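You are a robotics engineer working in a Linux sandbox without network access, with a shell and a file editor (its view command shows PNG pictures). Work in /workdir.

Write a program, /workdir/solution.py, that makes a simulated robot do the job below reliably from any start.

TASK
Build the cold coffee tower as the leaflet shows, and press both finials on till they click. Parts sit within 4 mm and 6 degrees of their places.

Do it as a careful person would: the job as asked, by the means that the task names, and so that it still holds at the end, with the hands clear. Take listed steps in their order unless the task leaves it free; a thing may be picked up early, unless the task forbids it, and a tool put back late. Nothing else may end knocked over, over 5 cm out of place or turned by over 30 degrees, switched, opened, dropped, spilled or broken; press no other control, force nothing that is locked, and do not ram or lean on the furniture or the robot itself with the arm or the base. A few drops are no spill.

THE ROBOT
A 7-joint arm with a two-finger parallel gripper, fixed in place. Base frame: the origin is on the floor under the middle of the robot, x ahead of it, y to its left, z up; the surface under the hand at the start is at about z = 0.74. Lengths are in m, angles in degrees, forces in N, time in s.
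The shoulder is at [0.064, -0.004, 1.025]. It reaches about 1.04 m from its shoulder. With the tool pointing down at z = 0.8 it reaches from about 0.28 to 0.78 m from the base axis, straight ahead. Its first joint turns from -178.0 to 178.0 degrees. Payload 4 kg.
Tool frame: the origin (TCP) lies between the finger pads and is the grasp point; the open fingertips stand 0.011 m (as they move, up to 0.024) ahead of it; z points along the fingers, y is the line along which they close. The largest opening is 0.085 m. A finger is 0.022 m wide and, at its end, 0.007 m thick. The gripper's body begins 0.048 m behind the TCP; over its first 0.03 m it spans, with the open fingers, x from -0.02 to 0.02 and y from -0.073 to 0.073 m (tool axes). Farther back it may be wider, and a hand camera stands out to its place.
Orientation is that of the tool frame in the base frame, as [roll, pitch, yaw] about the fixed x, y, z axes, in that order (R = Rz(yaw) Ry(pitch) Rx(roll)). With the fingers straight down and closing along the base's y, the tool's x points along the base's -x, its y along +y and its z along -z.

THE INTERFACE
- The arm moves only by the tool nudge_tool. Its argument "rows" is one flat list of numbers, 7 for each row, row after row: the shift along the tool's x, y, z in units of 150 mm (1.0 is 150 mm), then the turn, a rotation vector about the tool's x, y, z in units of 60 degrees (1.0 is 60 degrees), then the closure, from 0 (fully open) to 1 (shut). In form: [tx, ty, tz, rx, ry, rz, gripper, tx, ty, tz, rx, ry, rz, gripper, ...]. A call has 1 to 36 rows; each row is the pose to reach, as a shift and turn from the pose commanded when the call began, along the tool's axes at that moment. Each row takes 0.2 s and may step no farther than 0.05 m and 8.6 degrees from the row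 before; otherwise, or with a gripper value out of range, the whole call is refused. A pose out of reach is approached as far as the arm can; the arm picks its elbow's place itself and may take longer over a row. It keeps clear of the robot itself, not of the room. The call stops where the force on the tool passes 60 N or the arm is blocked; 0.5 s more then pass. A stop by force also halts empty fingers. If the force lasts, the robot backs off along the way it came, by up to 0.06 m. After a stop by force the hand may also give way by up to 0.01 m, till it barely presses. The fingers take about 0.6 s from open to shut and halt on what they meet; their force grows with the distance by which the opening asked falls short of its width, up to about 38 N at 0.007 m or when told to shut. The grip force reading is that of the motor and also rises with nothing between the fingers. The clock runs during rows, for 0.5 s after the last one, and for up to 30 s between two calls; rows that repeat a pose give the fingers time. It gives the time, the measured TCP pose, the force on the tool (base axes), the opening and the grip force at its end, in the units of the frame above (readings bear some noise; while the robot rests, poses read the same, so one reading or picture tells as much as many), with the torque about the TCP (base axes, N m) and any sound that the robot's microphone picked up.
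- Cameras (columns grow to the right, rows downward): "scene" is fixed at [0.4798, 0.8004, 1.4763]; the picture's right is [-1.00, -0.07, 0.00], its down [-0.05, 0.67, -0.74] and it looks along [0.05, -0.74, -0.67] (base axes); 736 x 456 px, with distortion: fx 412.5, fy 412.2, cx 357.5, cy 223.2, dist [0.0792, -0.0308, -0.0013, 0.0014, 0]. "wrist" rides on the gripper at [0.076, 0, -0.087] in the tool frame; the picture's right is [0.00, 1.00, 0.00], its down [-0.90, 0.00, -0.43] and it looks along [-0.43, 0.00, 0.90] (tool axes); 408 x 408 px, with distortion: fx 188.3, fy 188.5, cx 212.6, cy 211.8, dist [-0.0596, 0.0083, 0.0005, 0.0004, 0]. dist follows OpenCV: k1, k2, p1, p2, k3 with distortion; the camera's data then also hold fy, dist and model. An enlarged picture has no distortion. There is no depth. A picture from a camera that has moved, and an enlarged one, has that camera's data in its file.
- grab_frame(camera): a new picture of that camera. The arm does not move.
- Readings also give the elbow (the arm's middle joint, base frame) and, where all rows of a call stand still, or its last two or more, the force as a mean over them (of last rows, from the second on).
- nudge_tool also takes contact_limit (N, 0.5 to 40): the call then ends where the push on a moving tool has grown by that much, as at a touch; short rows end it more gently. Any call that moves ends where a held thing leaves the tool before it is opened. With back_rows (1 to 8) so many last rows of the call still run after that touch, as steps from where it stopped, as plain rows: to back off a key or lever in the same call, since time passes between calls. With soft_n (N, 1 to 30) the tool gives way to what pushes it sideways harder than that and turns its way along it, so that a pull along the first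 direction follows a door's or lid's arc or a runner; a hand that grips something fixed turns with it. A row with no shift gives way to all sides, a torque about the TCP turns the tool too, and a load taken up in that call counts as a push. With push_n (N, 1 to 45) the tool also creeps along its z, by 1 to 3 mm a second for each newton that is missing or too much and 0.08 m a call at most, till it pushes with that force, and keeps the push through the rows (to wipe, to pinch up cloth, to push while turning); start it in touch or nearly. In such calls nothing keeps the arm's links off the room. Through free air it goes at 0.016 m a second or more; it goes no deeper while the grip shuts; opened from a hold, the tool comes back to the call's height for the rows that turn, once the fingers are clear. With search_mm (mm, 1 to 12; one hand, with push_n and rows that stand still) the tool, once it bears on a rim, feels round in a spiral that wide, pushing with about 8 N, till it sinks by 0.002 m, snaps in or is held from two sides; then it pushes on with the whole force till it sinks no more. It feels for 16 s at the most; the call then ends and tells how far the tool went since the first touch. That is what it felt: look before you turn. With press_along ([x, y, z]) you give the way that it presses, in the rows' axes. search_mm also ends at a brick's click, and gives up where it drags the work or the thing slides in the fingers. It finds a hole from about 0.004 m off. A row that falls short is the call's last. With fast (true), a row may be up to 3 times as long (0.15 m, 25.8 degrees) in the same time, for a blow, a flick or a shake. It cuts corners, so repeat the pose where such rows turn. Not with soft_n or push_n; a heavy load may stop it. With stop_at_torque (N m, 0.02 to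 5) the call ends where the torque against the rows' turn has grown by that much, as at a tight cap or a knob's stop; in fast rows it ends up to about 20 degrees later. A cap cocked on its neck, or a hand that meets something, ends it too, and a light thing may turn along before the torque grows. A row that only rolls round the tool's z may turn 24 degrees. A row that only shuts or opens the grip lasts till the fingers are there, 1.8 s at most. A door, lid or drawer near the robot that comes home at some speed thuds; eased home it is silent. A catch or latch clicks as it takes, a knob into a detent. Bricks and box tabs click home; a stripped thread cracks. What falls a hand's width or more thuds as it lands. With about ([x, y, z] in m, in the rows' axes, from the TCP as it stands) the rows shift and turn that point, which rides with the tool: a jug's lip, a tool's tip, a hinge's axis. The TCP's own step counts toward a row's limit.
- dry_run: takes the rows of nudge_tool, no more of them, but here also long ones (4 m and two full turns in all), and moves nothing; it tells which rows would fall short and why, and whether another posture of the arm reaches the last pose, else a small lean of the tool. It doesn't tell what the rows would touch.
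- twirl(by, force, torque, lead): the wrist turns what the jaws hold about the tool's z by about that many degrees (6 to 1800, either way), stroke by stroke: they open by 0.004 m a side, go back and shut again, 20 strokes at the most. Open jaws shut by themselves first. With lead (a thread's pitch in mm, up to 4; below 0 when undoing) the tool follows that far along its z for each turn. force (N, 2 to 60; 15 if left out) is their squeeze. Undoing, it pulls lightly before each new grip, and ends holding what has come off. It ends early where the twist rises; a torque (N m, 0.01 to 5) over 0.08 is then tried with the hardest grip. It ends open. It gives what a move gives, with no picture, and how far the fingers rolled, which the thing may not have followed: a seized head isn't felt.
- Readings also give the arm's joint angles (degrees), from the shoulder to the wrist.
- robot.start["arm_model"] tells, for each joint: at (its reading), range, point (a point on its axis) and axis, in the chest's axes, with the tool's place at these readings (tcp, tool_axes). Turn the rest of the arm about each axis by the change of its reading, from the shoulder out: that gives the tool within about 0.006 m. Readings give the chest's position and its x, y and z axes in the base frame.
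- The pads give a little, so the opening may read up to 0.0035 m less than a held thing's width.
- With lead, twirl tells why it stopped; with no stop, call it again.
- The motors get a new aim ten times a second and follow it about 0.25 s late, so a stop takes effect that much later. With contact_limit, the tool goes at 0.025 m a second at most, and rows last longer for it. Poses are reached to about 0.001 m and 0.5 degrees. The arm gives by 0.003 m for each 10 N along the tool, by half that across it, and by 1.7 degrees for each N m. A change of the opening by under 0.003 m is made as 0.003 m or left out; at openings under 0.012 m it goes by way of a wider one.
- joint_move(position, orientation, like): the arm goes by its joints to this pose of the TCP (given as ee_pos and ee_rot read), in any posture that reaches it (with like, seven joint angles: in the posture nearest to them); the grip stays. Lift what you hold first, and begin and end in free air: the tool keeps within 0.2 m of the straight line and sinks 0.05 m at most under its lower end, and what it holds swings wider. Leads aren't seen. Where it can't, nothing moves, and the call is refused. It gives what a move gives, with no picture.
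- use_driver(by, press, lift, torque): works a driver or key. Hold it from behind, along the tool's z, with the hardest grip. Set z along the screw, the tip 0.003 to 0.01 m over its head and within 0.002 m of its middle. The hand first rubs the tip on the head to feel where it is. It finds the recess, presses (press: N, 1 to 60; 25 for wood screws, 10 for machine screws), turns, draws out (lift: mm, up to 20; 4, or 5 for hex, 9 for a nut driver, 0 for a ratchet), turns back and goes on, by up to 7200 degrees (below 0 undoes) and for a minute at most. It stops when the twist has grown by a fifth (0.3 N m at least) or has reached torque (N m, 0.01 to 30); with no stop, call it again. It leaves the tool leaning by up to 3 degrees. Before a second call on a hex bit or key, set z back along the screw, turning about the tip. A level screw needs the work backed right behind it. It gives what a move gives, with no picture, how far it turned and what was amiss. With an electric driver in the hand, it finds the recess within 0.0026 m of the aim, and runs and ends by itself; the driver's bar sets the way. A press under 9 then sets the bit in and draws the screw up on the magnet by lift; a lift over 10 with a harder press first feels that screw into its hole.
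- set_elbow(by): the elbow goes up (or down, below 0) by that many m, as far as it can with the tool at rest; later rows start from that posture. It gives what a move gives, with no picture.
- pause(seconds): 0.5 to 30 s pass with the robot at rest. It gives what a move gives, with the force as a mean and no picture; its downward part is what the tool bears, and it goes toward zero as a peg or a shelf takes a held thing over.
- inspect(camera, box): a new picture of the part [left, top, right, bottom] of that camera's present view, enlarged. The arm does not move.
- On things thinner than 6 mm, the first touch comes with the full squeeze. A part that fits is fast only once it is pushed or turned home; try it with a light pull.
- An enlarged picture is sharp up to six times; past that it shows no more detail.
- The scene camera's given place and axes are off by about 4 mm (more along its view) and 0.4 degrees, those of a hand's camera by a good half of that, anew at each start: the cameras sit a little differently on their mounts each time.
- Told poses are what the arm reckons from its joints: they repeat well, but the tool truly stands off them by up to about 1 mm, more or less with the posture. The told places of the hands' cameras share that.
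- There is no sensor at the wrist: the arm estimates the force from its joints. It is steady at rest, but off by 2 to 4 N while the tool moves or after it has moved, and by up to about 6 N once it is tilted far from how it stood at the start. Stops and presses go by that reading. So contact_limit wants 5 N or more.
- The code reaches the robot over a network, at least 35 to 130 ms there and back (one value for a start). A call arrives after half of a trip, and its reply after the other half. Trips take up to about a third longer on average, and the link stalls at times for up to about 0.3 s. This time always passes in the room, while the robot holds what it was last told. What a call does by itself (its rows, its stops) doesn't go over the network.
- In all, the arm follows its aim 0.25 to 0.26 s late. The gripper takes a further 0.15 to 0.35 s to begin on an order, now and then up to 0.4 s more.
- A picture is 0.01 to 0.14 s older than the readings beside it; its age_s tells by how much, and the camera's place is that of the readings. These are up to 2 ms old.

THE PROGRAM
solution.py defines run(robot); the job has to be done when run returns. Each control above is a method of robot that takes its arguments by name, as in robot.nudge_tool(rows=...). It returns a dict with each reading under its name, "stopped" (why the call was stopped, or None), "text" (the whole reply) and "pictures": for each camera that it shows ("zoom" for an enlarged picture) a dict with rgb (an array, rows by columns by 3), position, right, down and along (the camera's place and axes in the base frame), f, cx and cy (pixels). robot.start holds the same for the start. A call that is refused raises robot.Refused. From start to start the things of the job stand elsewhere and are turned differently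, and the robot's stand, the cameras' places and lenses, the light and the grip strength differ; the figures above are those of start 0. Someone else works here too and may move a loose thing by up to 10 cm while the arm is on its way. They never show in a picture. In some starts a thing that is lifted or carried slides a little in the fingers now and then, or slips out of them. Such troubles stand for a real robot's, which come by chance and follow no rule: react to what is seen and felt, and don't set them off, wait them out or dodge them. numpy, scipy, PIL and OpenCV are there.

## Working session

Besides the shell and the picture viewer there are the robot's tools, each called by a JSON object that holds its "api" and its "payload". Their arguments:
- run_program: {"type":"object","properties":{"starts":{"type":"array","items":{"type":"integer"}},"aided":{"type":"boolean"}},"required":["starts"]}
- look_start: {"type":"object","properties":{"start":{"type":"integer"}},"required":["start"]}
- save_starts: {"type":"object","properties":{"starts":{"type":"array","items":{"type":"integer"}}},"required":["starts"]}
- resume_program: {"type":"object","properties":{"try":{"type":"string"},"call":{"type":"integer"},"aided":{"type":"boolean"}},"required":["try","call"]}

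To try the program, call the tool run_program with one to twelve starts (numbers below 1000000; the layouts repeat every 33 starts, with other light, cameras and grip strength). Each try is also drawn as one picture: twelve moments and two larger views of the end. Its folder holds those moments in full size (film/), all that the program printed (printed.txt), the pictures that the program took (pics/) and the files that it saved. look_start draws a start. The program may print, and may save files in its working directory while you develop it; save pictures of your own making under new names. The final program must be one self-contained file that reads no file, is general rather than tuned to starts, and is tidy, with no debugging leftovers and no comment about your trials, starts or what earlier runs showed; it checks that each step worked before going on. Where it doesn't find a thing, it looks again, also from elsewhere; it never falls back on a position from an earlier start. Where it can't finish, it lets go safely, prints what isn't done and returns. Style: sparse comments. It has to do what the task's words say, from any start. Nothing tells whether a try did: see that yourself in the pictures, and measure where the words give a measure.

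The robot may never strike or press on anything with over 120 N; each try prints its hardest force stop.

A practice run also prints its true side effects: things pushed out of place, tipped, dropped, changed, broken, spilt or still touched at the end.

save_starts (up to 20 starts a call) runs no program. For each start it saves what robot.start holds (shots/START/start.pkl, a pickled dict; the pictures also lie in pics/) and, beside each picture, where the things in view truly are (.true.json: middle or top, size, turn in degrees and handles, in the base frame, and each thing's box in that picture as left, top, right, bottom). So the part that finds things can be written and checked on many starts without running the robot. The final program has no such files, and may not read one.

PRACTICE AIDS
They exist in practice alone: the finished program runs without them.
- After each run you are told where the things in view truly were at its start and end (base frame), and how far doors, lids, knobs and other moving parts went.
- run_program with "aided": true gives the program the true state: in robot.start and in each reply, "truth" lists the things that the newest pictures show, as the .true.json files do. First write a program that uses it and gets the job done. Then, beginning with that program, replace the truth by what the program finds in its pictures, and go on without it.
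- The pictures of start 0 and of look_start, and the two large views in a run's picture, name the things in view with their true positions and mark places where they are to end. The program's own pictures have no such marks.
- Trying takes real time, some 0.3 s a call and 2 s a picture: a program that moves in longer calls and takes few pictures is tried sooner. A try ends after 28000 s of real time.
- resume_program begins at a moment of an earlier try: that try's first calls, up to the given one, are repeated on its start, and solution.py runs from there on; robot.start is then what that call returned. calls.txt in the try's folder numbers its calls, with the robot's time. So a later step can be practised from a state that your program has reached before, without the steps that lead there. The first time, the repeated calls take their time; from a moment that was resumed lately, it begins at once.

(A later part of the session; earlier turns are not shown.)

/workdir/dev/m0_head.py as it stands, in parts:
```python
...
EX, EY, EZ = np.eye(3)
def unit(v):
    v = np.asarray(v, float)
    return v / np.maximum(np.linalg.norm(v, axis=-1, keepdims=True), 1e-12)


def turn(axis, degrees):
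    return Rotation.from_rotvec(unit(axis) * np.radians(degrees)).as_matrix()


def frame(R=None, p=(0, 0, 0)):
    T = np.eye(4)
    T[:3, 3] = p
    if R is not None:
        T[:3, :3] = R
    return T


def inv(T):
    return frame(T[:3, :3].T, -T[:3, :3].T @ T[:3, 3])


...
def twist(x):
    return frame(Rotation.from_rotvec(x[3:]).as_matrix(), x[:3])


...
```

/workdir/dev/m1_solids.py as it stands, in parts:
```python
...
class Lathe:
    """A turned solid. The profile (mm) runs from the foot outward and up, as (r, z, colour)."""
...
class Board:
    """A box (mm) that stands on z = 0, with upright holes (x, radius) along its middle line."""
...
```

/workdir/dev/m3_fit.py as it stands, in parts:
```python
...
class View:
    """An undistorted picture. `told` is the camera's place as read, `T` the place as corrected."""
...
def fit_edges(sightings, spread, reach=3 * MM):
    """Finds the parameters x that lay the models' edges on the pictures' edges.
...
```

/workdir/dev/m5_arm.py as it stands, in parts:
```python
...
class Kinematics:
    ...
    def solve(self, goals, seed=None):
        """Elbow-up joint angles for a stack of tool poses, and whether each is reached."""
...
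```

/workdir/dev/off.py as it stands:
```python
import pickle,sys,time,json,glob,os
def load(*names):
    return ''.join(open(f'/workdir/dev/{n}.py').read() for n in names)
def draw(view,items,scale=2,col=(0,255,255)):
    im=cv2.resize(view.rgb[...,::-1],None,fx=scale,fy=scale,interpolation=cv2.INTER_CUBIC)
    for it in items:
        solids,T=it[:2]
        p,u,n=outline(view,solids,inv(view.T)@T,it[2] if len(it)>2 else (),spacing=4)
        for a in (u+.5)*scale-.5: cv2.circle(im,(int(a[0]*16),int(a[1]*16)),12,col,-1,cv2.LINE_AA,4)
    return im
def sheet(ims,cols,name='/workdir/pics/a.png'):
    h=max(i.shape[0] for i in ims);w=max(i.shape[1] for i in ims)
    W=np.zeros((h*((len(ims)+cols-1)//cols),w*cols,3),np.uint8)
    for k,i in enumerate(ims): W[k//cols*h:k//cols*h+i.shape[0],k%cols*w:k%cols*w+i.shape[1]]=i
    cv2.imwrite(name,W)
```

{"api": "run_program", "payload": {"starts": [24,25,26,27,28,29,30,31,32]}}

```text
start 24: the program ran to its end; ended at 25 s after 26 calls; force stops 0; side effects: none; picture: runs/012_start24/film.png
truly, at the start (base frame, m): tower base middle [0.423, 0.029, 0.76], turned -179.0 degrees; medium post middle [0.544, 0.333, 0.812], turned -91.0 degrees; medium post middle [0.542, 0.283, 0.812], turned -91.0 degrees; tower shelf middle [0.354, 0.166, 0.746], turned -176.0 degrees; short post middle [0.27, 0.304, 0.78], turned 117.0 degrees; short post middle [0.643, 0.142, 0.78], turned 140.0 degrees; tower shelf middle [0.397, 0.252, 0.746], turned -5.0 degrees; long post middle [0.546, 0.433, 0.824], turned -91.0 degrees; long post middle [0.545, 0.383, 0.824], turned -91.0 degrees; tower shelf middle [0.398, 0.348, 0.746], turned 1.0 degrees; small carafe middle [0.245, 0.041, 0.776], turned -69.0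 degrees; china funnel middle [0.429, -0.163, 0.766], turned 83.0 degrees; amber beaker middle [0.58, -0.497, 0.778], turned -45.0 degrees; grounds basket middle [0.345, -0.357, 0.768], turned 2.0 degrees; spreader disc middle [0.323, -0.152, 0.748], turned 132.0 degrees; drip valve middle [0.327, -0.283, 0.764], turned 0.0 degrees
truly, at the end (base frame, m): tower base middle [0.423, 0.029, 0.76], turned -179.0 degrees; medium post middle [0.544, 0.333, 0.812], turned -91.0 degrees; medium post middle [0.542, 0.283, 0.812], turned -91.0 degrees; tower shelf middle [0.354, 0.166, 0.746], turned -176.0 degrees; short post middle [0.27, 0.304, 0.78], turned 117.0 degrees; short post middle [0.643, 0.142, 0.78], turned 140.0 degrees; tower shelf middle [0.397, 0.252, 0.746], turned -5.0 degrees; long post middle [0.546, 0.433, 0.824], turned -91.0 degrees; long post middle [0.545, 0.383, 0.824], turned -91.0 degrees; tower shelf middle [0.398, 0.348, 0.746], turned 1.0 degrees; small carafe middle [0.245, 0.041, 0.776], turned -69.0 degrees; china funnel middle [0.429, -0.163, 0.766], turned 83.0 degrees; amber beaker middle [0.58, -0.497, 0.778], turned -45.0 degrees; spreader disc middle [0.323, -0.152, 0.748], turned 132.0 degrees; drip valve middle [0.327, -0.283, 0.764], turned 0.0 degrees; flask lid middle [0.367, -0.467, 0.754], turned -60.0 degrees

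start 25: the program ran to its end; ended at 28 s after 26 calls; force stops 0; side effects: none; picture: runs/012_start25/film.png
truly, at the start (base frame, m): tower base middle [0.51, 0.101, 0.76], turned -94.0 degrees; medium post middle [0.638, 0.434, 0.812], turned -83.0 degrees; medium post middle [0.644, 0.385, 0.812], turned -83.0 degrees; tower shelf middle [0.355, 0.005, 0.746], turned 109.0 degrees; short post middle [0.355, 0.134, 0.78], turned -79.0 degrees; short post middle [0.524, 0.506, 0.78], turned 179.0 degrees; tower shelf middle [0.477, 0.265, 0.746], turned 1.0 degrees; long post middle [0.625, 0.533, 0.824], turned -83.0 degrees; long post middle [0.632, 0.484, 0.824], turned -83.0 degrees; tower shelf middle [0.464, 0.446, 0.746], turned 93.0 degrees; small carafe middle [0.392, -0.318, 0.776], turned 3.0 degrees; china funnel middle [0.636, -0.008, 0.766], turned 151.0 degrees; amber beaker middle [0.645, 0.104, 0.778], turned 108.0 degrees; grounds basket middle [0.754, -0.237, 0.768], turned -57.0 degrees; spreader disc middle [0.49, -0.083, 0.748], turned 146.0 degrees; drip valve middle [0.6, -0.41, 0.764], turned 5.0 degrees
truly, at the end (base frame, m): tower base middle [0.51, 0.101, 0.76], turned -94.0 degrees; medium post middle [0.638, 0.434, 0.812], turned -83.0 degrees; medium post middle [0.644, 0.385, 0.812], turned -83.0 degrees; tower shelf middle [0.355, 0.005, 0.746], turned 109.0 degrees; short post middle [0.355, 0.134, 0.78], turned -79.0 degrees; short post middle [0.524, 0.506, 0.78], turned 179.0 degrees; tower shelf middle [0.477, 0.265, 0.746], turned 1.0 degrees; long post middle [0.625, 0.533, 0.824], turned -83.0 degrees; long post middle [0.632, 0.484, 0.824], turned -83.0 degrees; tower shelf middle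 [0.464, 0.446, 0.746], turned 93.0 degrees; small carafe middle [0.392, -0.318, 0.776], turned 3.0 degrees; china funnel middle [0.636, -0.008, 0.766], turned 151.0 degrees; amber beaker middle [0.645, 0.104, 0.778], turned 108.0 degrees; grounds basket middle [0.754, -0.237, 0.768], turned -57.0 degrees; spreader disc middle [0.49, -0.083, 0.748], turned 146.0 degrees; drip valve middle [0.6, -0.41, 0.764], turned 5.0 degrees

start 26: the program ran to its end; ended at 30 s after 26 calls; force stops 0; side effects: none; picture: runs/012_start26/film.png
truly, at the start (base frame, m): tower base middle [0.435, 0.025, 0.76], turned -87.0 degrees; medium post middle [0.557, 0.384, 0.812], turned -91.0 degrees; medium post middle [0.556, 0.334, 0.812], turned -91.0 degrees; tower shelf middle [0.367, 0.192, 0.746], turned 2.0 degrees; short post middle [0.566, -0.055, 0.78], turned -161.0 degrees; short post middle [0.265, 0.12, 0.78], turned 43.0 degrees; tower shelf middle [0.379, 0.294, 0.746], turned 5.0 degrees; long post middle [0.558, 0.484, 0.824], turned -91.0 degrees; long post middle [0.558, 0.434, 0.824], turned -91.0 degrees; tower shelf middle [0.36, 0.397, 0.746], turned 10.0 degrees; small carafe middle [0.618, 0.092, 0.776], turned -10.0 degrees; china funnel middle [0.389, -0.161, 0.766], turned 23.0 degrees; amber beaker middle [0.261, -0.223, 0.778], turned -171.0 degrees; grounds basket middle [0.316, 0.038, 0.768], turned -93.0 degrees; spreader disc middle [0.347, -0.276, 0.748], turned 75.0 degrees; drip valve middle [0.388, -0.361, 0.764], turned 135.0 degrees
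truly, at the end (base frame, m): tower base middle [0.435, 0.025, 0.76], turned -87.0 degrees; medium post middle [0.557, 0.384, 0.812], turned -91.0 degrees; medium post middle [0.556, 0.334, 0.812], turned -91.0 degrees; tower shelf middle [0.367, 0.192, 0.746], turned 2.0 degrees; short post middle [0.566, -0.055, 0.78], turned -161.0 degrees; short post middle [0.265, 0.12, 0.78], turned 43.0 degrees; tower shelf middle [0.379, 0.294, 0.746], turned 5.0 degrees; long post middle [0.558, 0.484, 0.824], turned -91.0 degrees; long post middle [0.558, 0.434, 0.824], turned -91.0 degrees; tower shelf middle [0.36, 0.397, 0.746], turned 10.0 degrees; small carafe middle [0.618, 0.092, 0.776], turned -10.0 degrees; china funnel middle [0.389, -0.161, 0.766], turned 23.0 degrees; amber beaker middle [0.261, -0.223, 0.778], turned -171.0 degrees; grounds basket middle [0.316, 0.038, 0.768], turned -93.0 degrees; spreader disc middle [0.347, -0.276, 0.748], turned 75.0 degrees; drip valve middle [0.388, -0.361, 0.764], turned 135.0 degrees

start 27: the program ran to its end; ended at 26 s after 26 calls; force stops 0; side effects: none; picture: runs/012_start27/film.png
truly, at the start (base frame, m): tower base middle [0.497, -0.119, 0.76], turned -87.0 degrees; medium post middle [0.65, 0.167, 0.812], turned -83.0 degrees; medium post middle [0.657, 0.118, 0.812], turned -83.0 degrees; tower shelf middle [0.425, 0.041, 0.746], turned 3.0 degrees; short post middle [0.301, -0.041, 0.78], turned 5.0 degrees; short post middle [0.372, 0.051, 0.792], turned 172.0 degrees; tower shelf middle [0.66, 0.391, 0.746], turned 159.0 degrees; long post middle [0.638, 0.266, 0.824], turned -83.0 degrees; long post middle [0.644, 0.217, 0.824], turned -83.0 degrees; tower shelf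 middle [0.409, 0.195, 0.746], turned -72.0 degrees; small carafe middle [0.416, -0.491, 0.776], turned -79.0 degrees; china funnel middle [0.361, -0.388, 0.766], turned -10.0 degrees; amber beaker middle [0.727, -0.31, 0.767], turned -91.0 degrees; grounds basket middle [0.51, -0.415, 0.768], turned -87.0 degrees; spreader disc middle [0.353, -0.229, 0.748], turned -57.0 degrees; drip valve middle [0.497, -0.281, 0.764], turned -110.0 degrees
truly, at the end (base frame, m): tower base middle [0.497, -0.119, 0.76], turned -87.0 degrees; medium post middle [0.65, 0.167, 0.812], turned -83.0 degrees; medium post middle [0.657, 0.118, 0.812], turned -83.0 degrees; tower shelf middle [0.425, 0.041, 0.746], turned 3.0 degrees; short post middle [0.301, -0.041, 0.78], turned 5.0 degrees; short post middle [0.372, 0.051, 0.792], turned 172.0 degrees; tower shelf middle [0.66, 0.391, 0.746], turned 159.0 degrees; long post middle [0.638, 0.266, 0.824], turned -83.0 degrees; long post middle [0.644, 0.217, 0.824], turned -83.0 degrees; tower shelf middle [0.409, 0.195, 0.746], turned -72.0 degrees; small carafe middle [0.416, -0.491, 0.776], turned -79.0 degrees; china funnel middle [0.361, -0.388, 0.766], turned -10.0 degrees; amber beaker middle [0.727, -0.31, 0.767], turned -91.0 degrees; grounds basket middle [0.51, -0.415, 0.768], turned -87.0 degrees; spreader disc middle [0.353, -0.229, 0.748], turned -57.0 degrees; drip valve middle [0.497, -0.281, 0.764], turned -110.0 degrees

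start 28: the program ran to its end; ended at 31 s after 26 calls; force stops 0; side effects: none; picture: runs/012_start28/film.png
truly, at the start (base frame, m): tower base middle [0.513, -0.07, 0.76], turned 1.0 degrees; medium post middle [0.46, 0.2, 0.812], turned -102.0 degrees; medium post middle [0.45, 0.151, 0.812], turned -102.0 degrees; tower shelf middle [0.336, -0.133, 0.746], turned -72.0 degrees; short post middle [0.335, 0.107, 0.78], turned 18.0 degrees; short post middle [0.366, -0.172, 0.792], turned 154.0 degrees; tower shelf middle [0.339, 0.433, 0.746], turned 12.0 degrees; long post middle [0.48, 0.298, 0.824], turned -102.0 degrees; long post middle [0.47, 0.249, 0.824], turned -102.0 degrees; tower shelf middle [0.597, 0.23, 0.746], turned 87.0 degrees; small carafe middle [0.717, -0.516, 0.776], turned 3.0 degrees; china funnel middle [0.656, -0.257, 0.766], turned -76.0 degrees; amber beaker middle [0.269, -0.179, 0.778], turned -26.0 degrees; grounds basket middle [0.367, -0.292, 0.768], turned -41.0 degrees; spreader disc middle [0.372, -0.534, 0.748], turned 87.0 degrees; drip valve middle [0.556, -0.653, 0.764], turned -72.0 degrees
truly, at the end (base frame, m): tower base middle [0.513, -0.07, 0.76], turned 1.0 degrees; medium post middle [0.46, 0.2, 0.812], turned -102.0 degrees; medium post middle [0.45, 0.151, 0.812], turned -102.0 degrees; tower shelf middle [0.336, -0.133, 0.746], turned -72.0 degrees; short post middle [0.335, 0.107, 0.78], turned 18.0 degrees; short post middle [0.366, -0.172, 0.792], turned 154.0 degrees; tower shelf middle [0.339, 0.433, 0.746], turned 12.0 degrees; long post middle [0.48, 0.298, 0.824], turned -102.0 degrees; long post middle [0.47, 0.249, 0.824], turned -102.0 degrees; tower shelf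 middle [0.597, 0.23, 0.746], turned 87.0 degrees; small carafe middle [0.717, -0.516, 0.776], turned 3.0 degrees; china funnel middle [0.656, -0.257, 0.766], turned -76.0 degrees; amber beaker middle [0.269, -0.179, 0.778], turned -26.0 degrees; grounds basket middle [0.367, -0.292, 0.768], turned -41.0 degrees; spreader disc middle [0.372, -0.534, 0.748], turned 87.0 degrees; drip valve middle [0.556, -0.653, 0.764], turned -72.0 degrees

start 29: the program ran to its end; ended at 32 s after 26 calls; force stops 0; side effects: none; picture: runs/012_start29/film.png
truly, at the start (base frame, m): tower base middle [0.478, -0.012, 0.76], turned -85.0 degrees; medium post middle [0.569, 0.353, 0.812], turned -97.0 degrees; medium post middle [0.563, 0.303, 0.812], turned -97.0 degrees; tower shelf middle [0.381, 0.151, 0.746], turned 2.0 degrees; short post middle [0.616, 0.095, 0.78], turned 141.0 degrees; short post middle [0.461, 0.397, 0.78], turned -6.0 degrees; tower shelf middle [0.35, 0.236, 0.746], turned -5.0 degrees; long post middle [0.581, 0.452, 0.824], turned -97.0 degrees; long post middle [0.575, 0.402, 0.824], turned -97.0 degrees; tower shelf middle [0.4, 0.331, 0.746], turned -5.0 degrees; small carafe middle [0.373, -0.269, 0.776], turned -90.0 degrees; china funnel middle [0.34, 0.068, 0.766], turned 74.0 degrees; amber beaker middle [0.605, -0.034, 0.778], turned 124.0 degrees; grounds basket middle [0.461, -0.265, 0.768], turned -106.0 degrees; spreader disc middle [0.413, -0.562, 0.748], turned 61.0 degrees; drip valve middle [0.413, -0.164, 0.764], turned -17.0 degrees
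truly, at the end (base frame, m): tower base middle [0.478, -0.012, 0.76], turned -85.0 degrees; medium post middle [0.569, 0.353, 0.812], turned -97.0 degrees; medium post middle [0.563, 0.303, 0.812], turned -97.0 degrees; tower shelf middle [0.381, 0.151, 0.746], turned 2.0 degrees; short post middle [0.616, 0.095, 0.78], turned 141.0 degrees; short post middle [0.461, 0.397, 0.78], turned -6.0 degrees; tower shelf middle [0.35, 0.236, 0.746], turned -5.0 degrees; long post middle [0.581, 0.452, 0.824], turned -97.0 degrees; long post middle [0.575, 0.402, 0.824], turned -97.0 degrees; tower shelf middle [0.4, 0.331, 0.746], turned -5.0 degrees; small carafe middle [0.373, -0.269, 0.776], turned -90.0 degrees; china funnel middle [0.34, 0.068, 0.766], turned 74.0 degrees; amber beaker middle [0.605, -0.034, 0.778], turned 124.0 degrees; grounds basket middle [0.461, -0.265, 0.768], turned -106.0 degrees; spreader disc middle [0.413, -0.562, 0.748], turned 61.0 degrees; drip valve middle [0.413, -0.164, 0.764], turned -17.0 degrees

start 30: the program ran to its end; ended at 31 s after 26 calls; force stops 0; side effects: none; picture: runs/012_start30/film.png
truly, at the start (base frame, m): tower base middle [0.612, 0.001, 0.76], turned -175.0 degrees; medium post middle [0.637, 0.318, 0.812], turned -87.0 degrees; medium post middle [0.639, 0.268, 0.812], turned -87.0 degrees; tower shelf middle [0.475, 0.165, 0.746], turned -176.0 degrees; short post middle [0.599, 0.125, 0.78], turned 147.0 degrees; short post middle [0.348, 0.262, 0.78], turned -177.0 degrees; tower shelf middle [0.491, 0.256, 0.746], turned -9.0 degrees; long post middle [0.632, 0.418, 0.824], turned -87.0 degrees; long post middle [0.635, 0.368, 0.824], turned -87.0 degrees; tower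 shelf middle [0.452, 0.451, 0.746], turned -77.0 degrees; small carafe middle [0.459, -0.163, 0.776], turned 77.0 degrees; china funnel middle [0.448, -0.055, 0.766], turned -129.0 degrees; amber beaker middle [0.526, -0.145, 0.767], turned -92.0 degrees; grounds basket middle [0.492, -0.357, 0.768], turned -4.0 degrees; spreader disc middle [0.804, -0.323, 0.748], turned -150.0 degrees; drip valve middle [0.404, -0.479, 0.764], turned 83.0 degrees
truly, at the end (base frame, m): tower base middle [0.612, 0.001, 0.76], turned -175.0 degrees; medium post middle [0.637, 0.318, 0.812], turned -87.0 degrees; medium post middle [0.639, 0.268, 0.812], turned -87.0 degrees; tower shelf middle [0.475, 0.165, 0.746], turned -176.0 degrees; short post middle [0.599, 0.125, 0.78], turned 147.0 degrees; short post middle [0.348, 0.262, 0.78], turned -177.0 degrees; tower shelf middle [0.491, 0.256, 0.746], turned -9.0 degrees; long post middle [0.632, 0.418, 0.824], turned -87.0 degrees; long post middle [0.635, 0.368, 0.824], turned -87.0 degrees; tower shelf middle [0.452, 0.451, 0.746], turned -77.0 degrees; small carafe middle [0.459, -0.163, 0.776], turned 77.0 degrees; china funnel middle [0.448, -0.055, 0.766], turned -129.0 degrees; amber beaker middle [0.526, -0.145, 0.767], turned -92.0 degrees; grounds basket middle [0.492, -0.357, 0.768], turned -4.0 degrees; spreader disc middle [0.804, -0.323, 0.748], turned -150.0 degrees; drip valve middle [0.404, -0.479, 0.764], turned 83.0 degrees

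start 31: the program ran to its end; ended at 28 s after 26 calls; force stops 0; side effects: none; picture: runs/012_start31/film.png
truly, at the start (base frame, m): tower base middle [0.454, 0.025, 0.76], turned 176.0 degrees; medium post middle [0.654, 0.323, 0.812], turned -96.0 degrees; medium post middle [0.649, 0.273, 0.812], turned -96.0 degrees; tower shelf middle [0.416, 0.158, 0.746], turned 7.0 degrees; short post middle [0.618, 0.077, 0.78], turned -148.0 degrees; short post middle [0.395, 0.292, 0.78], turned 154.0 degrees; tower shelf middle [0.44, 0.245, 0.746], turned 0.0 degrees; long post middle [0.664, 0.423, 0.824], turned -96.0 degrees; long post middle [0.659, 0.373, 0.824], turned -96.0 degrees; tower shelf middle [0.419, 0.392, 0.746], turned 11.0 degrees; small carafe middle [0.354, -0.257, 0.776], turned -67.0 degrees; china funnel middle [0.388, -0.11, 0.766], turned -147.0 degrees; amber beaker middle [0.592, -0.103, 0.778], turned -80.0 degrees; grounds basket middle [0.486, -0.464, 0.768], turned 165.0 degrees; spreader disc middle [0.501, -0.18, 0.748], turned 165.0 degrees; drip valve middle [0.689, -0.069, 0.764], turned -72.0 degrees
truly, at the end (base frame, m): tower base middle [0.454, 0.025, 0.76], turned 176.0 degrees; medium post middle [0.654, 0.323, 0.812], turned -96.0 degrees; medium post middle [0.649, 0.273, 0.812], turned -96.0 degrees; tower shelf middle [0.416, 0.158, 0.746], turned 7.0 degrees; short post middle [0.618, 0.077, 0.78], turned -148.0 degrees; short post middle [0.395, 0.292, 0.78], turned 154.0 degrees; tower shelf middle [0.44, 0.245, 0.746], turned 0.0 degrees; long post middle [0.664, 0.423, 0.824], turned -96.0 degrees; long post middle [0.659, 0.373, 0.824], turned -96.0 degrees; tower shelf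 middle [0.419, 0.392, 0.746], turned 11.0 degrees; small carafe middle [0.354, -0.257, 0.776], turned -67.0 degrees; china funnel middle [0.388, -0.11, 0.766], turned -147.0 degrees; amber beaker middle [0.592, -0.103, 0.778], turned -80.0 degrees; grounds basket middle [0.486, -0.464, 0.768], turned 165.0 degrees; spreader disc middle [0.501, -0.18, 0.748], turned 165.0 degrees; drip valve middle [0.689, -0.069, 0.764], turned -72.0 degrees

start 32: the program ran to its end; ended at 29 s after 26 calls; force stops 0; side effects: none; picture: runs/012_start32/film.png
truly, at the start (base frame, m): tower base middle [0.505, -0.112, 0.76], turned -86.0 degrees; medium post middle [0.627, 0.203, 0.812], turned -98.0 degrees; medium post middle [0.62, 0.153, 0.812], turned -98.0 degrees; tower shelf middle [0.458, 0.087, 0.746], turned -7.0 degrees; short post middle [0.673, -0.09, 0.78], turned -83.0 degrees; short post middle [0.313, 0.042, 0.78], turned 85.0 degrees; tower shelf middle [0.435, 0.34, 0.746], turned 174.0 degrees; long post middle [0.64, 0.302, 0.824], turned -98.0 degrees; long post middle [0.634, 0.252, 0.824], turned -98.0 degrees; tower shelf middle [0.463, 0.24, 0.746], turned -173.0 degrees; small carafe middle [0.357, -0.454, 0.776], turned 124.0 degrees; china funnel middle [0.672, -0.245, 0.766], turned 99.0 degrees; amber beaker middle [0.475, -0.355, 0.767], turned -177.0 degrees; grounds basket middle [0.379, -0.14, 0.768], turned 76.0 degrees; spreader disc middle [0.483, -0.428, 0.748], turned 102.0 degrees; drip valve middle [0.669, -0.419, 0.764], turned 84.0 degrees
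truly, at the end (base frame, m): tower base middle [0.505, -0.112, 0.76], turned -86.0 degrees; medium post middle [0.627, 0.203, 0.812], turned -98.0 degrees; medium post middle [0.62, 0.153, 0.812], turned -98.0 degrees; tower shelf middle [0.458, 0.087, 0.746], turned -7.0 degrees; short post middle [0.673, -0.09, 0.78], turned -83.0 degrees; short post middle [0.313, 0.042, 0.78], turned 85.0 degrees; tower shelf middle [0.435, 0.34, 0.746], turned 174.0 degrees; long post middle [0.64, 0.302, 0.824], turned -98.0 degrees; long post middle [0.634, 0.252, 0.824], turned -98.0 degrees; tower shelf middle [0.463, 0.24, 0.746], turned -173.0 degrees; small carafe middle [0.357, -0.454, 0.776], turned 124.0 degrees; china funnel middle [0.672, -0.245, 0.766], turned 99.0 degrees; amber beaker middle [0.475, -0.355, 0.767], turned -177.0 degrees; grounds basket middle [0.379, -0.14, 0.768], turned 76.0 degrees; spreader disc middle [0.483, -0.428, 0.748], turned 102.0 degrees; drip valve middle [0.669, -0.419, 0.764], turned 84.0 degrees
```

```bash
cd /workdir; cat > dev/data.py <<'E'
def survey(n):
    f=glob.glob(f'/workdir/runs/01[012]_start{n}/log.pkl')[0]
    return pickle.load(open(f,'rb'))
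def truth(n):
    return json.load(open(f'/workdir/shots/{n}/pics/000_scene.true.json'))
E
cat > dev/t4.py <<'E'
exec(open('dev/off.py').read()); exec(load('m0_head','m1_solids','m2_parts','m3_fit','m5_arm','data'))
n=int(sys.argv[1])
st,log=survey(n)
ims=[p['rgb'][...,::-1] for t,T,r,p in log if t=='survey']
sheet(ims,4)
E
python dev/t4.py 9; python -c "
import json;t=json.load(open('/workdir/shots/9/pics/000_scene.true.json'));print(type(t), (t[0] if isinstance(t,list) else list(t.items())[0]))" | head -c 900
```

```text
<class 'dict'> ('time_s', 0.0)
```

View /workdir/pics/a.png

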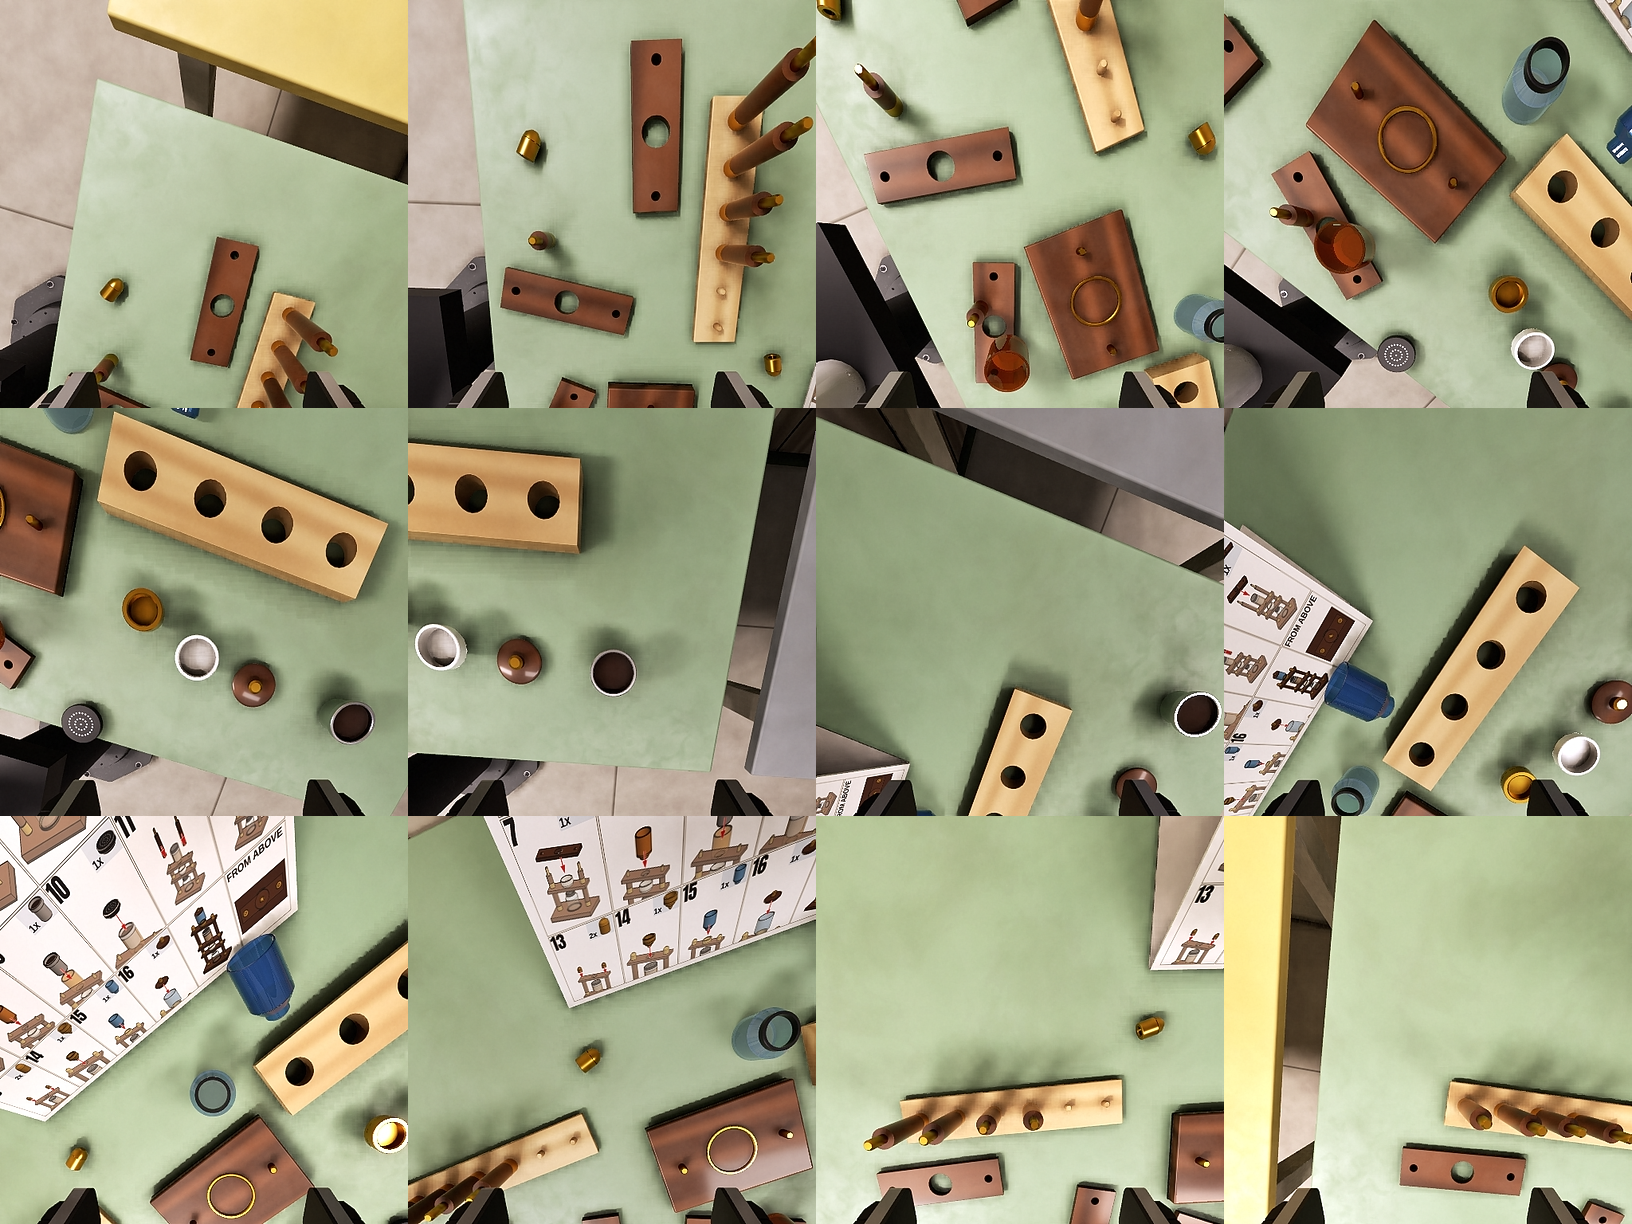

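```bash
cd /workdir; python - <<'E'
import json
t=json.load(open('/workdir/shots/12/pics/000_scene.true.json'))
print(t.keys())
for k in t:
    if isinstance(t[k],list):
        for x in t[k]:
            if x.get('name') in('china funnel','short post'): print(x)
import glob
seen={}
for n in range(33):
    for f in glob.glob(f'/workdir/shots/{n}/pics/*.true.json'):
        for x in json.load(open(f))['things']:
            if x['name'] not in ('tower base','medium post','tower shelf','short post','long post','small carafe','china funnel','amber beaker','grounds basket','spreader disc','drip valve'):
                seen.setdefault(x['name'],[]).append((n,x))
for k,v in seen.items(): print(k,len(v),v[0])
E
cat dev/t_cal.py
```

```text
dict_keys(['time_s', 'things'])
{'name': 'short post', 'centre': [0.761, 0.171, 0.751], 'size': [0.022, 0.022, 0.08], 'yaw': 116.0, 'tilt': 90, 'foot_top_z': [0.736, 0.766], 'box': [260, 235, 289, 245]}
{'name': 'short post', 'centre': [0.402, 0.044, 0.78], 'size': [0.022, 0.022, 0.08], 'yaw': -21.0, 'tilt': 0, 'foot_top_z': [0.74, 0.82], 'box': [400, 262, 410, 282]}
{'name': 'china funnel', 'centre': [0.72, -0.189, 0.758], 'size': [0.052, 0.052, 0.052], 'yaw': 112.0, 'tilt': 56, 'foot_top_z': [0.718, 0.798], 'box': [351, 158, 369, 175]}
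exec(open('/workdir/dev/off.py').read()); exec(load('m0_head','m1_solids','shapes0','m3_fit'))
np.set_printoptions(precision=3,suppress=True,linewidth=160)
L=pickle.load(open('runs/007_start0/log.pkl','rb'))
V=[View(l[2]) for l in L[:8]]
def base(px=70,ri=29,ro=33,rh=3,ph=20,e=.6):
    pin=[(5,20,BRASS),(5,18+ph),(3,20+ph),(0,20+ph)]
    return [Board((200-e,130-e,20-e/2),WOOD),Lathe(pin,(px,0)),Lathe(pin,(-px,0)),Lathe([(ro,20,BRASS),(ro,20+rh),(ri,20+rh),(ri,20)])]
B0=frame(turn(EZ,-9),[.542,-.046,.74])
def go(S):
    sg=[(v,S,(lambda x,v=v: inv(v.told@twist(x[:6]))@B0@twist(np.r_[x[6:9],0,0,x[9]])),()) for v in V]
    return fit_edges(sg,[.003]*3+[.01]*3+[.003,.003,.003,.02])
if __name__=='__main__':
  t=time.time();x,s=go(base());print(x*1000,np.array(s).T,time.time()-t)
  for k,vals in dict(px=(66,67,68,69,70,71,72),ri=(28,28.5,29,29.5,30),ro=(32,32.5,33,33.5,34),rh=(2,3,4,5),ph=(16,18,19,20,21),e=(0,.6,1.2)).items():
    print(k,[(v,round(np.array(go(base(**{k:v}))[1])[:,0].mean(),3)) for v in vals])
  for v in V: v.T=v.told@twist(x[:6])
  B=B0@twist(np.r_[x[6:9],0,0,x[9]])
  sheet([draw(V[i],[(base(),B)]) for i in (1,5)],2)
```

```bash
cd /workdir; cat > dev/t4.py <<'E'
exec(open('dev/off.py').read()); exec(load('m0_head','m1_solids','m2_parts','m3_fit','m5_arm','data'))
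np.set_printoptions(precision=4,suppress=True,linewidth=160)
st,log=survey(9)
V=[View(p) for t,T,r,p in log if t=='survey']
def ray(x,y):
    i=int(y//408)*4+int(x//408);v=V[i];d=v.T[:3,:3]@np.r_[(np.array([x%408,y%408])-v.c)/v.f,1];return v.T[:3,3],unit(d)
def tri(*pts):
    A=0;b=0
    for p in pts:
        o,d=ray(*p);M=np.eye(3)-np.outer(d,d);A=A+M;b=b+M@o
    return np.linalg.solve(A,b)
def on(z,*p):
    o,d=ray(*p);return o+d*(z-o[2])/d[2]
print('rack hole',tri((341,550),(543,499),(1033,726),(1531,595)),tri((140,470),(1562,186),(1421,753),(299,1071)))
print('rack corners',[on(.775,*p) for p in ((1525,546),(1579,586),(1430,789),(1385,757))])
print('peg corners',[on(.752,*p) for p in ((712,96),(749,96),(738,343),(694,341))])
print('leaflet',tri((1373,623),(297,910),(908,765)),tri((570,1006),(46,1120),(1151,969)))
E
python dev/t4.py; python - <<'E'
import cv2
a=cv2.imread('/workdir/shots/9/pics/000_scene.png');b=cv2.imread('/workdir/shots/20/pics/000_scene.png')
import numpy as np
cv2.imwrite('/workdir/pics/a.png',np.hstack([a,b]))
E
```

```text
rack hole [ 0.55   -0.4141  0.7704] [ 0.5512 -0.1791  0.768 ]
rack corners [array([ 0.5878, -0.4502,  0.775 ]), array([ 0.5118, -0.4509,  0.775 ]), array([ 0.5143, -0.1458,  0.775 ]), array([ 0.5902, -0.1508,  0.775 ])]
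peg corners [array([0.5101, 0.4611, 0.752 ]), array([0.5525, 0.4626, 0.752 ]), array([0.5858, 0.164 , 0.752 ]), array([0.5223, 0.1651, 0.752 ])]
leaflet [ 0.6985 -0.2876  0.7465] [0.7168 0.1293 0.742 ]
```

View /workdir/pics/a.png

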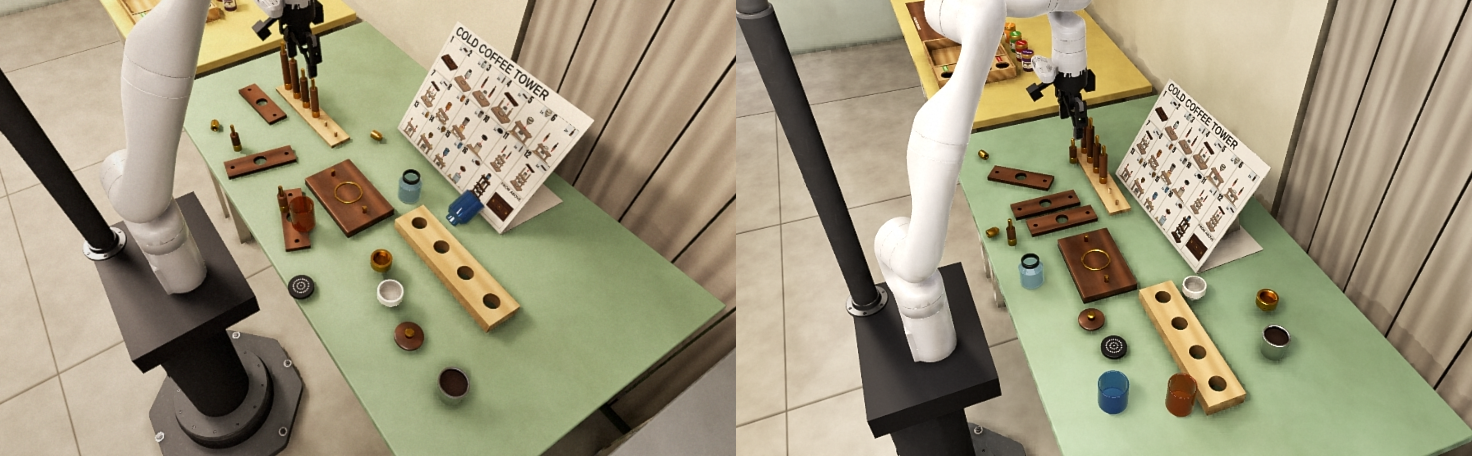

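```bash
cd /workdir; cat > dev/t4.py <<'E'
exec(open('dev/off.py').read()); exec(load('m0_head','m1_solids','m2_parts','m3_fit','m5_arm','data'))
np.set_printoptions(precision=4,suppress=True,linewidth=160)
st,log=survey(9)
V=[View(p) for t,T,r,p in log if t=='survey']
def rack(L=312,W=78,H=32,P=78,R=17): return [Board((L,W,H),PINE,[(P*k,R) for k in(-1.5,-.5,.5,1.5)])]
def pegs(L=300,W=50,H=12,P=50,R=5,ph=18): return [Board((L,W,H),PINE)]+[Lathe([(R,H,PINE),(R,H+ph-2),(R-2,H+ph),(0,H+ph)],(P*k,0)) for k in (-2.5,-1.5)]
def leaf(L=420,W=297,H=3): return [Board((L,W,H),WHITE,at=(0,W/2,-H))]
T0=dict(rack=frame(turn(EZ,90),[.551,-.297,.74]),pegs=frame(turn(EZ,93.5),[.545,.312,.74]),leaf=frame(turn(EZ,-92.5)@turn(EX,62),[.7077,-.079,.742]),base=None)
tr=truth(9)['things'];b=[t for t in tr if t['name']=='tower base'][0];T0['base']=frame(turn(EZ,b['yaw']),b['centre'][:2]+[.74])
P=dict(rack={},pegs={},leaf={},base={});F=dict(rack=rack,pegs=pegs,leaf=leaf,base=lambda:SOLIDS['base'])
names=list(T0)
E=np.eye(4)
def go(reach=.004,only=None):
    sg=[]
    for k,n in enumerate(names):
        S=F[n](**P[n])
        for v in V:
            sg.append((v,S,(lambda x,v=v,k=k,n=n: inv(v.told@E@twist(x[:6]))@T0[n]@twist(np.r_[x[6+3*k:8+3*k],0,x[18]*(n=='leaf'),0,x[8+3*k]])),()))
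    return fit_edges(sg,[.003]*3+[.01]*3+[.005,.005,.03]*4+[.05],reach)
x,s=go(.008);print(x*1e3)
E=twist(x[:6])
for k,n in enumerate(names): T0[n]=T0[n]@twist(np.r_[x[6+3*k:8+3*k],0,x[18]*(n=='leaf'),0,x[8+3*k]])
for v in V: v.T=v.told@E
def one(n,**kw):
    S=F[n](**{**P[n],**kw})
    x,s=fit_edges([(v,S,(lambda x,v=v: inv(v.T)@T0[n]@twist(x)),()) for v in V],[.004,.004,.0003,.002,.002,.02] if n!='leaf' else [.005]*3+[.03]*3)
    s=np.array(s);return round((s[:,0]*s[:,1]).sum()/s[:,1].sum(),3),x
for it in range(2):
  for n,k,vals in [('rack','L',range(304,321,2)),('rack','W',range(72,85,2)),('rack','H',range(24,37,2)),('rack','P',(76,77,78,79,80)),('rack','R',(16,16.5,17,17.5,18)),('pegs','L',range(294,312,2)),('pegs','W',range(42,56,2)),('pegs','ph',range(12,24,2)),('pegs','R',(4,4.5,5)),('leaf','L',range(410,431,4))]:
    r=[one(n,**{k:v}) for v in vals];i=int(np.argmax([a for a,_ in r]));P[n][k]=list(vals)[i];T0[n]=T0[n]@twist(r[i][1])
    if it: print(n,k,[(v,a) for v,(a,_) in zip(vals,r)])
print(P,T0['leaf'])
sheet([draw(V[i],[(F[n](**P[n]),T0[n]) for n in names],1) for i in (1,2,4,7,8,9,10,6)],4)
E
time python dev/t4.py | sed 's/np.float64//g'
```

```text
[  1.3774   0.6804   0.1204  -1.2963   2.1414  -1.8074  -0.456    2.5783  -4.7257   0.9989  -7.7968 -25.3042   1.2778  -2.6573   3.8605   0.6227  -0.4717
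  -0.7008   4.2875]
rack L [(304, (0.605)), (306, (0.605)), (308, (0.638)), (310, (0.669)), (312, (0.639)), (314, (0.605)), (316, (0.588)), (318, (0.578)), (320, (0.572))]
rack W [(72, (0.265)), (74, (0.317)), (76, (0.384)), (78, (0.52)), (80, (0.669)), (82, (0.508)), (84, (0.397))]
rack H [(24, (0.416)), (26, (0.55)), (28, (0.63)), (30, (0.669)), (32, (0.642)), (34, (0.554)), (36, (0.414))]
rack P [(76, (0.56)), (77, (0.618)), (78, (0.67)), (79, (0.622)), (80, (0.569))]
rack R [(16, (0.558)), (16.5, (0.615)), (17, (0.666)), (17.5, (0.671)), (18, (0.614))]
pegs L [(294, (0.293)), (296, (0.3)), (298, (0.316)), (300, (0.314)), (302, (0.289)), (304, (0.296)), (306, (0.302)), (308, (0.295)), (310, (0.278))]
pegs W [(42, (0.284)), (44, (0.285)), (46, (0.286)), (48, (0.288)), (50, (0.295)), (52, (0.301)), (54, (0.316))]
pegs ph [(12, (0.317)), (14, (0.311)), (16, (0.307)), (18, (0.305)), (20, (0.303)), (22, (0.299))]
pegs R [(4, (0.318)), (4.5, (0.317)), (5, (0.319))]
leaf L [(410, (0.585)), (414, (0.558)), (418, (0.594)), (422, (0.61)), (426, (0.535)), (430, (0.509))]
{'rack': {'L': 310, 'W': 80, 'H': 30, 'P': 78, 'R': 17.5}, 'pegs': {'L': 298, 'W': 54, 'ph': 12, 'R': 5}, 'leaf': {'L': 422}, 'base': {}} [[-0.0401  0.4933 -0.8689  0.7054]
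 [-0.9992 -0.0181  0.0358 -0.0796]
 [ 0.0019  0.8696  0.4937  0.7443]
 [ 0.      0.      0.      1.    ]]
real	0m10.802s
user	0m10.778s
sys	0m0.067s
```

View /workdir/pics/a.png

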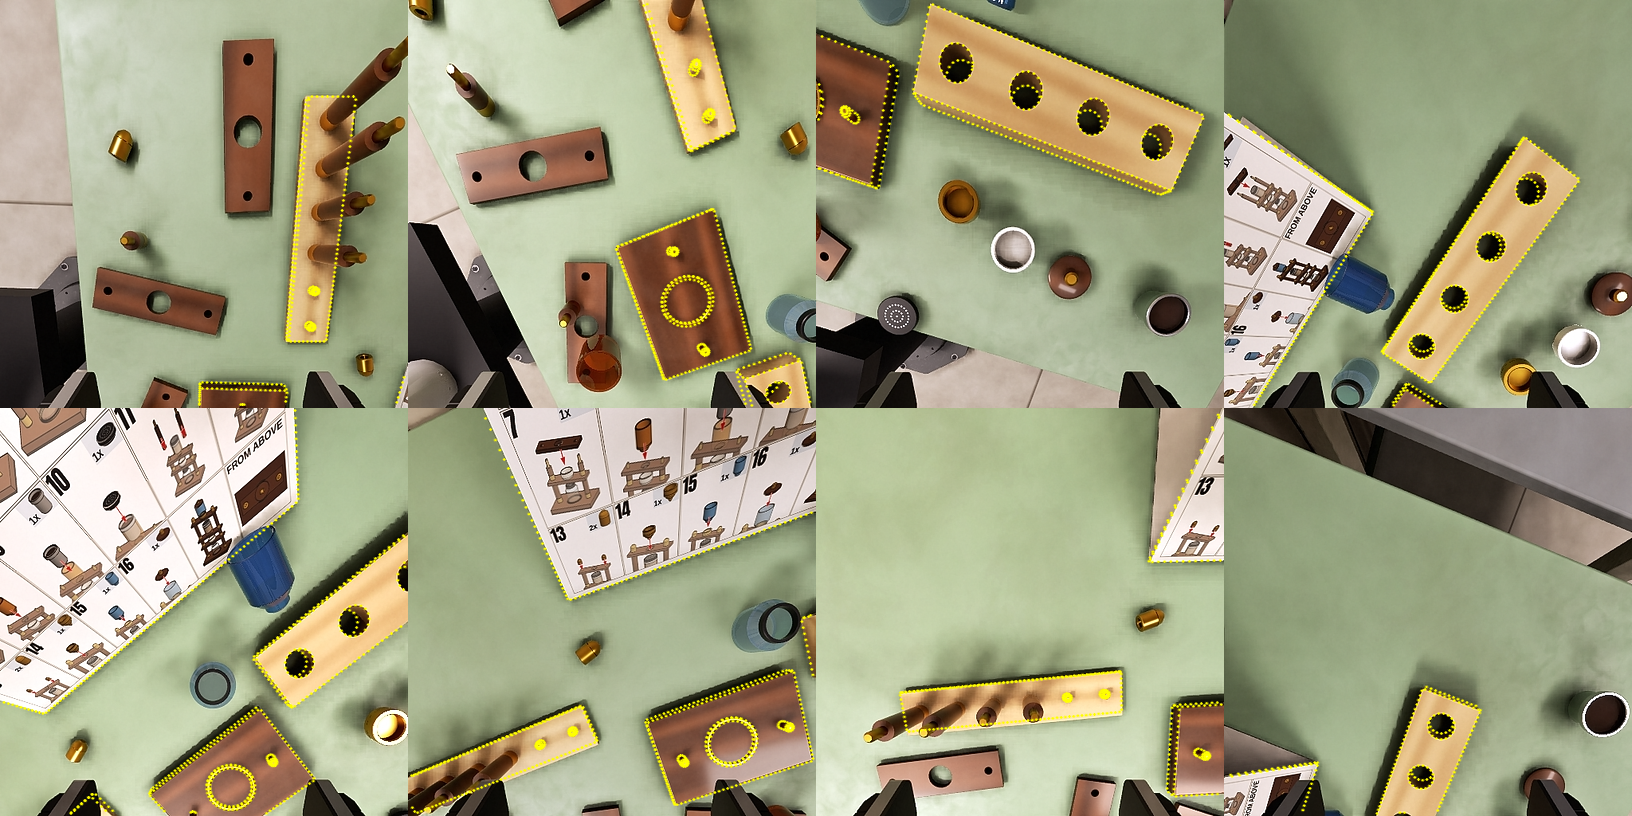

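```bash
cd /workdir; python - <<'E'
s=open('dev/t4.py').read()
s=s.replace("def pegs(L=300,W=50","def pegs(L=300,W=60")
a=s.index("for n,k,vals in [");b=s.index("]:",a)
s=s[:a]+"for n,k,vals in [('pegs','W',range(54,66,2)),('pegs','L',range(294,312,2)),('pegs','H',range(8,16,1)),('pegs','ph',range(12,24,2)),('pegs','R',(4,4.5,5))"+s[b:]
open('dev/t4.py','w').write(s)
E
python dev/t4.py | sed 's/np.float64//g' | tail -9 | head -6
```

```text
pegs W [(54, (0.299)), (56, (0.382)), (58, (0.428)), (60, (0.49)), (62, (0.356)), (64, (0.319))]
pegs L [(294, (0.445)), (296, (0.467)), (298, (0.49)), (300, (0.489)), (302, (0.46)), (304, (0.432)), (306, (0.429)), (308, (0.434)), (310, (0.44))]
pegs H [(8, (0.469)), (9, (0.487)), (10, (0.49)), (11, (0.482)), (12, (0.462)), (13, (0.44)), (14, (0.403)), (15, (0.363))]
pegs ph [(12, (0.481)), (14, (0.49)), (16, (0.487)), (18, (0.478)), (20, (0.471)), (22, (0.463))]
pegs R [(4, (0.482)), (4.5, (0.49)), (5, (0.484))]
{'rack': {}, 'pegs': {'W': 60, 'L': 298, 'H': 10, 'ph': 14, 'R': 4.5}, 'leaf': {}, 'base': {}} [[-0.0418  0.466  -0.8838  0.7064]
```

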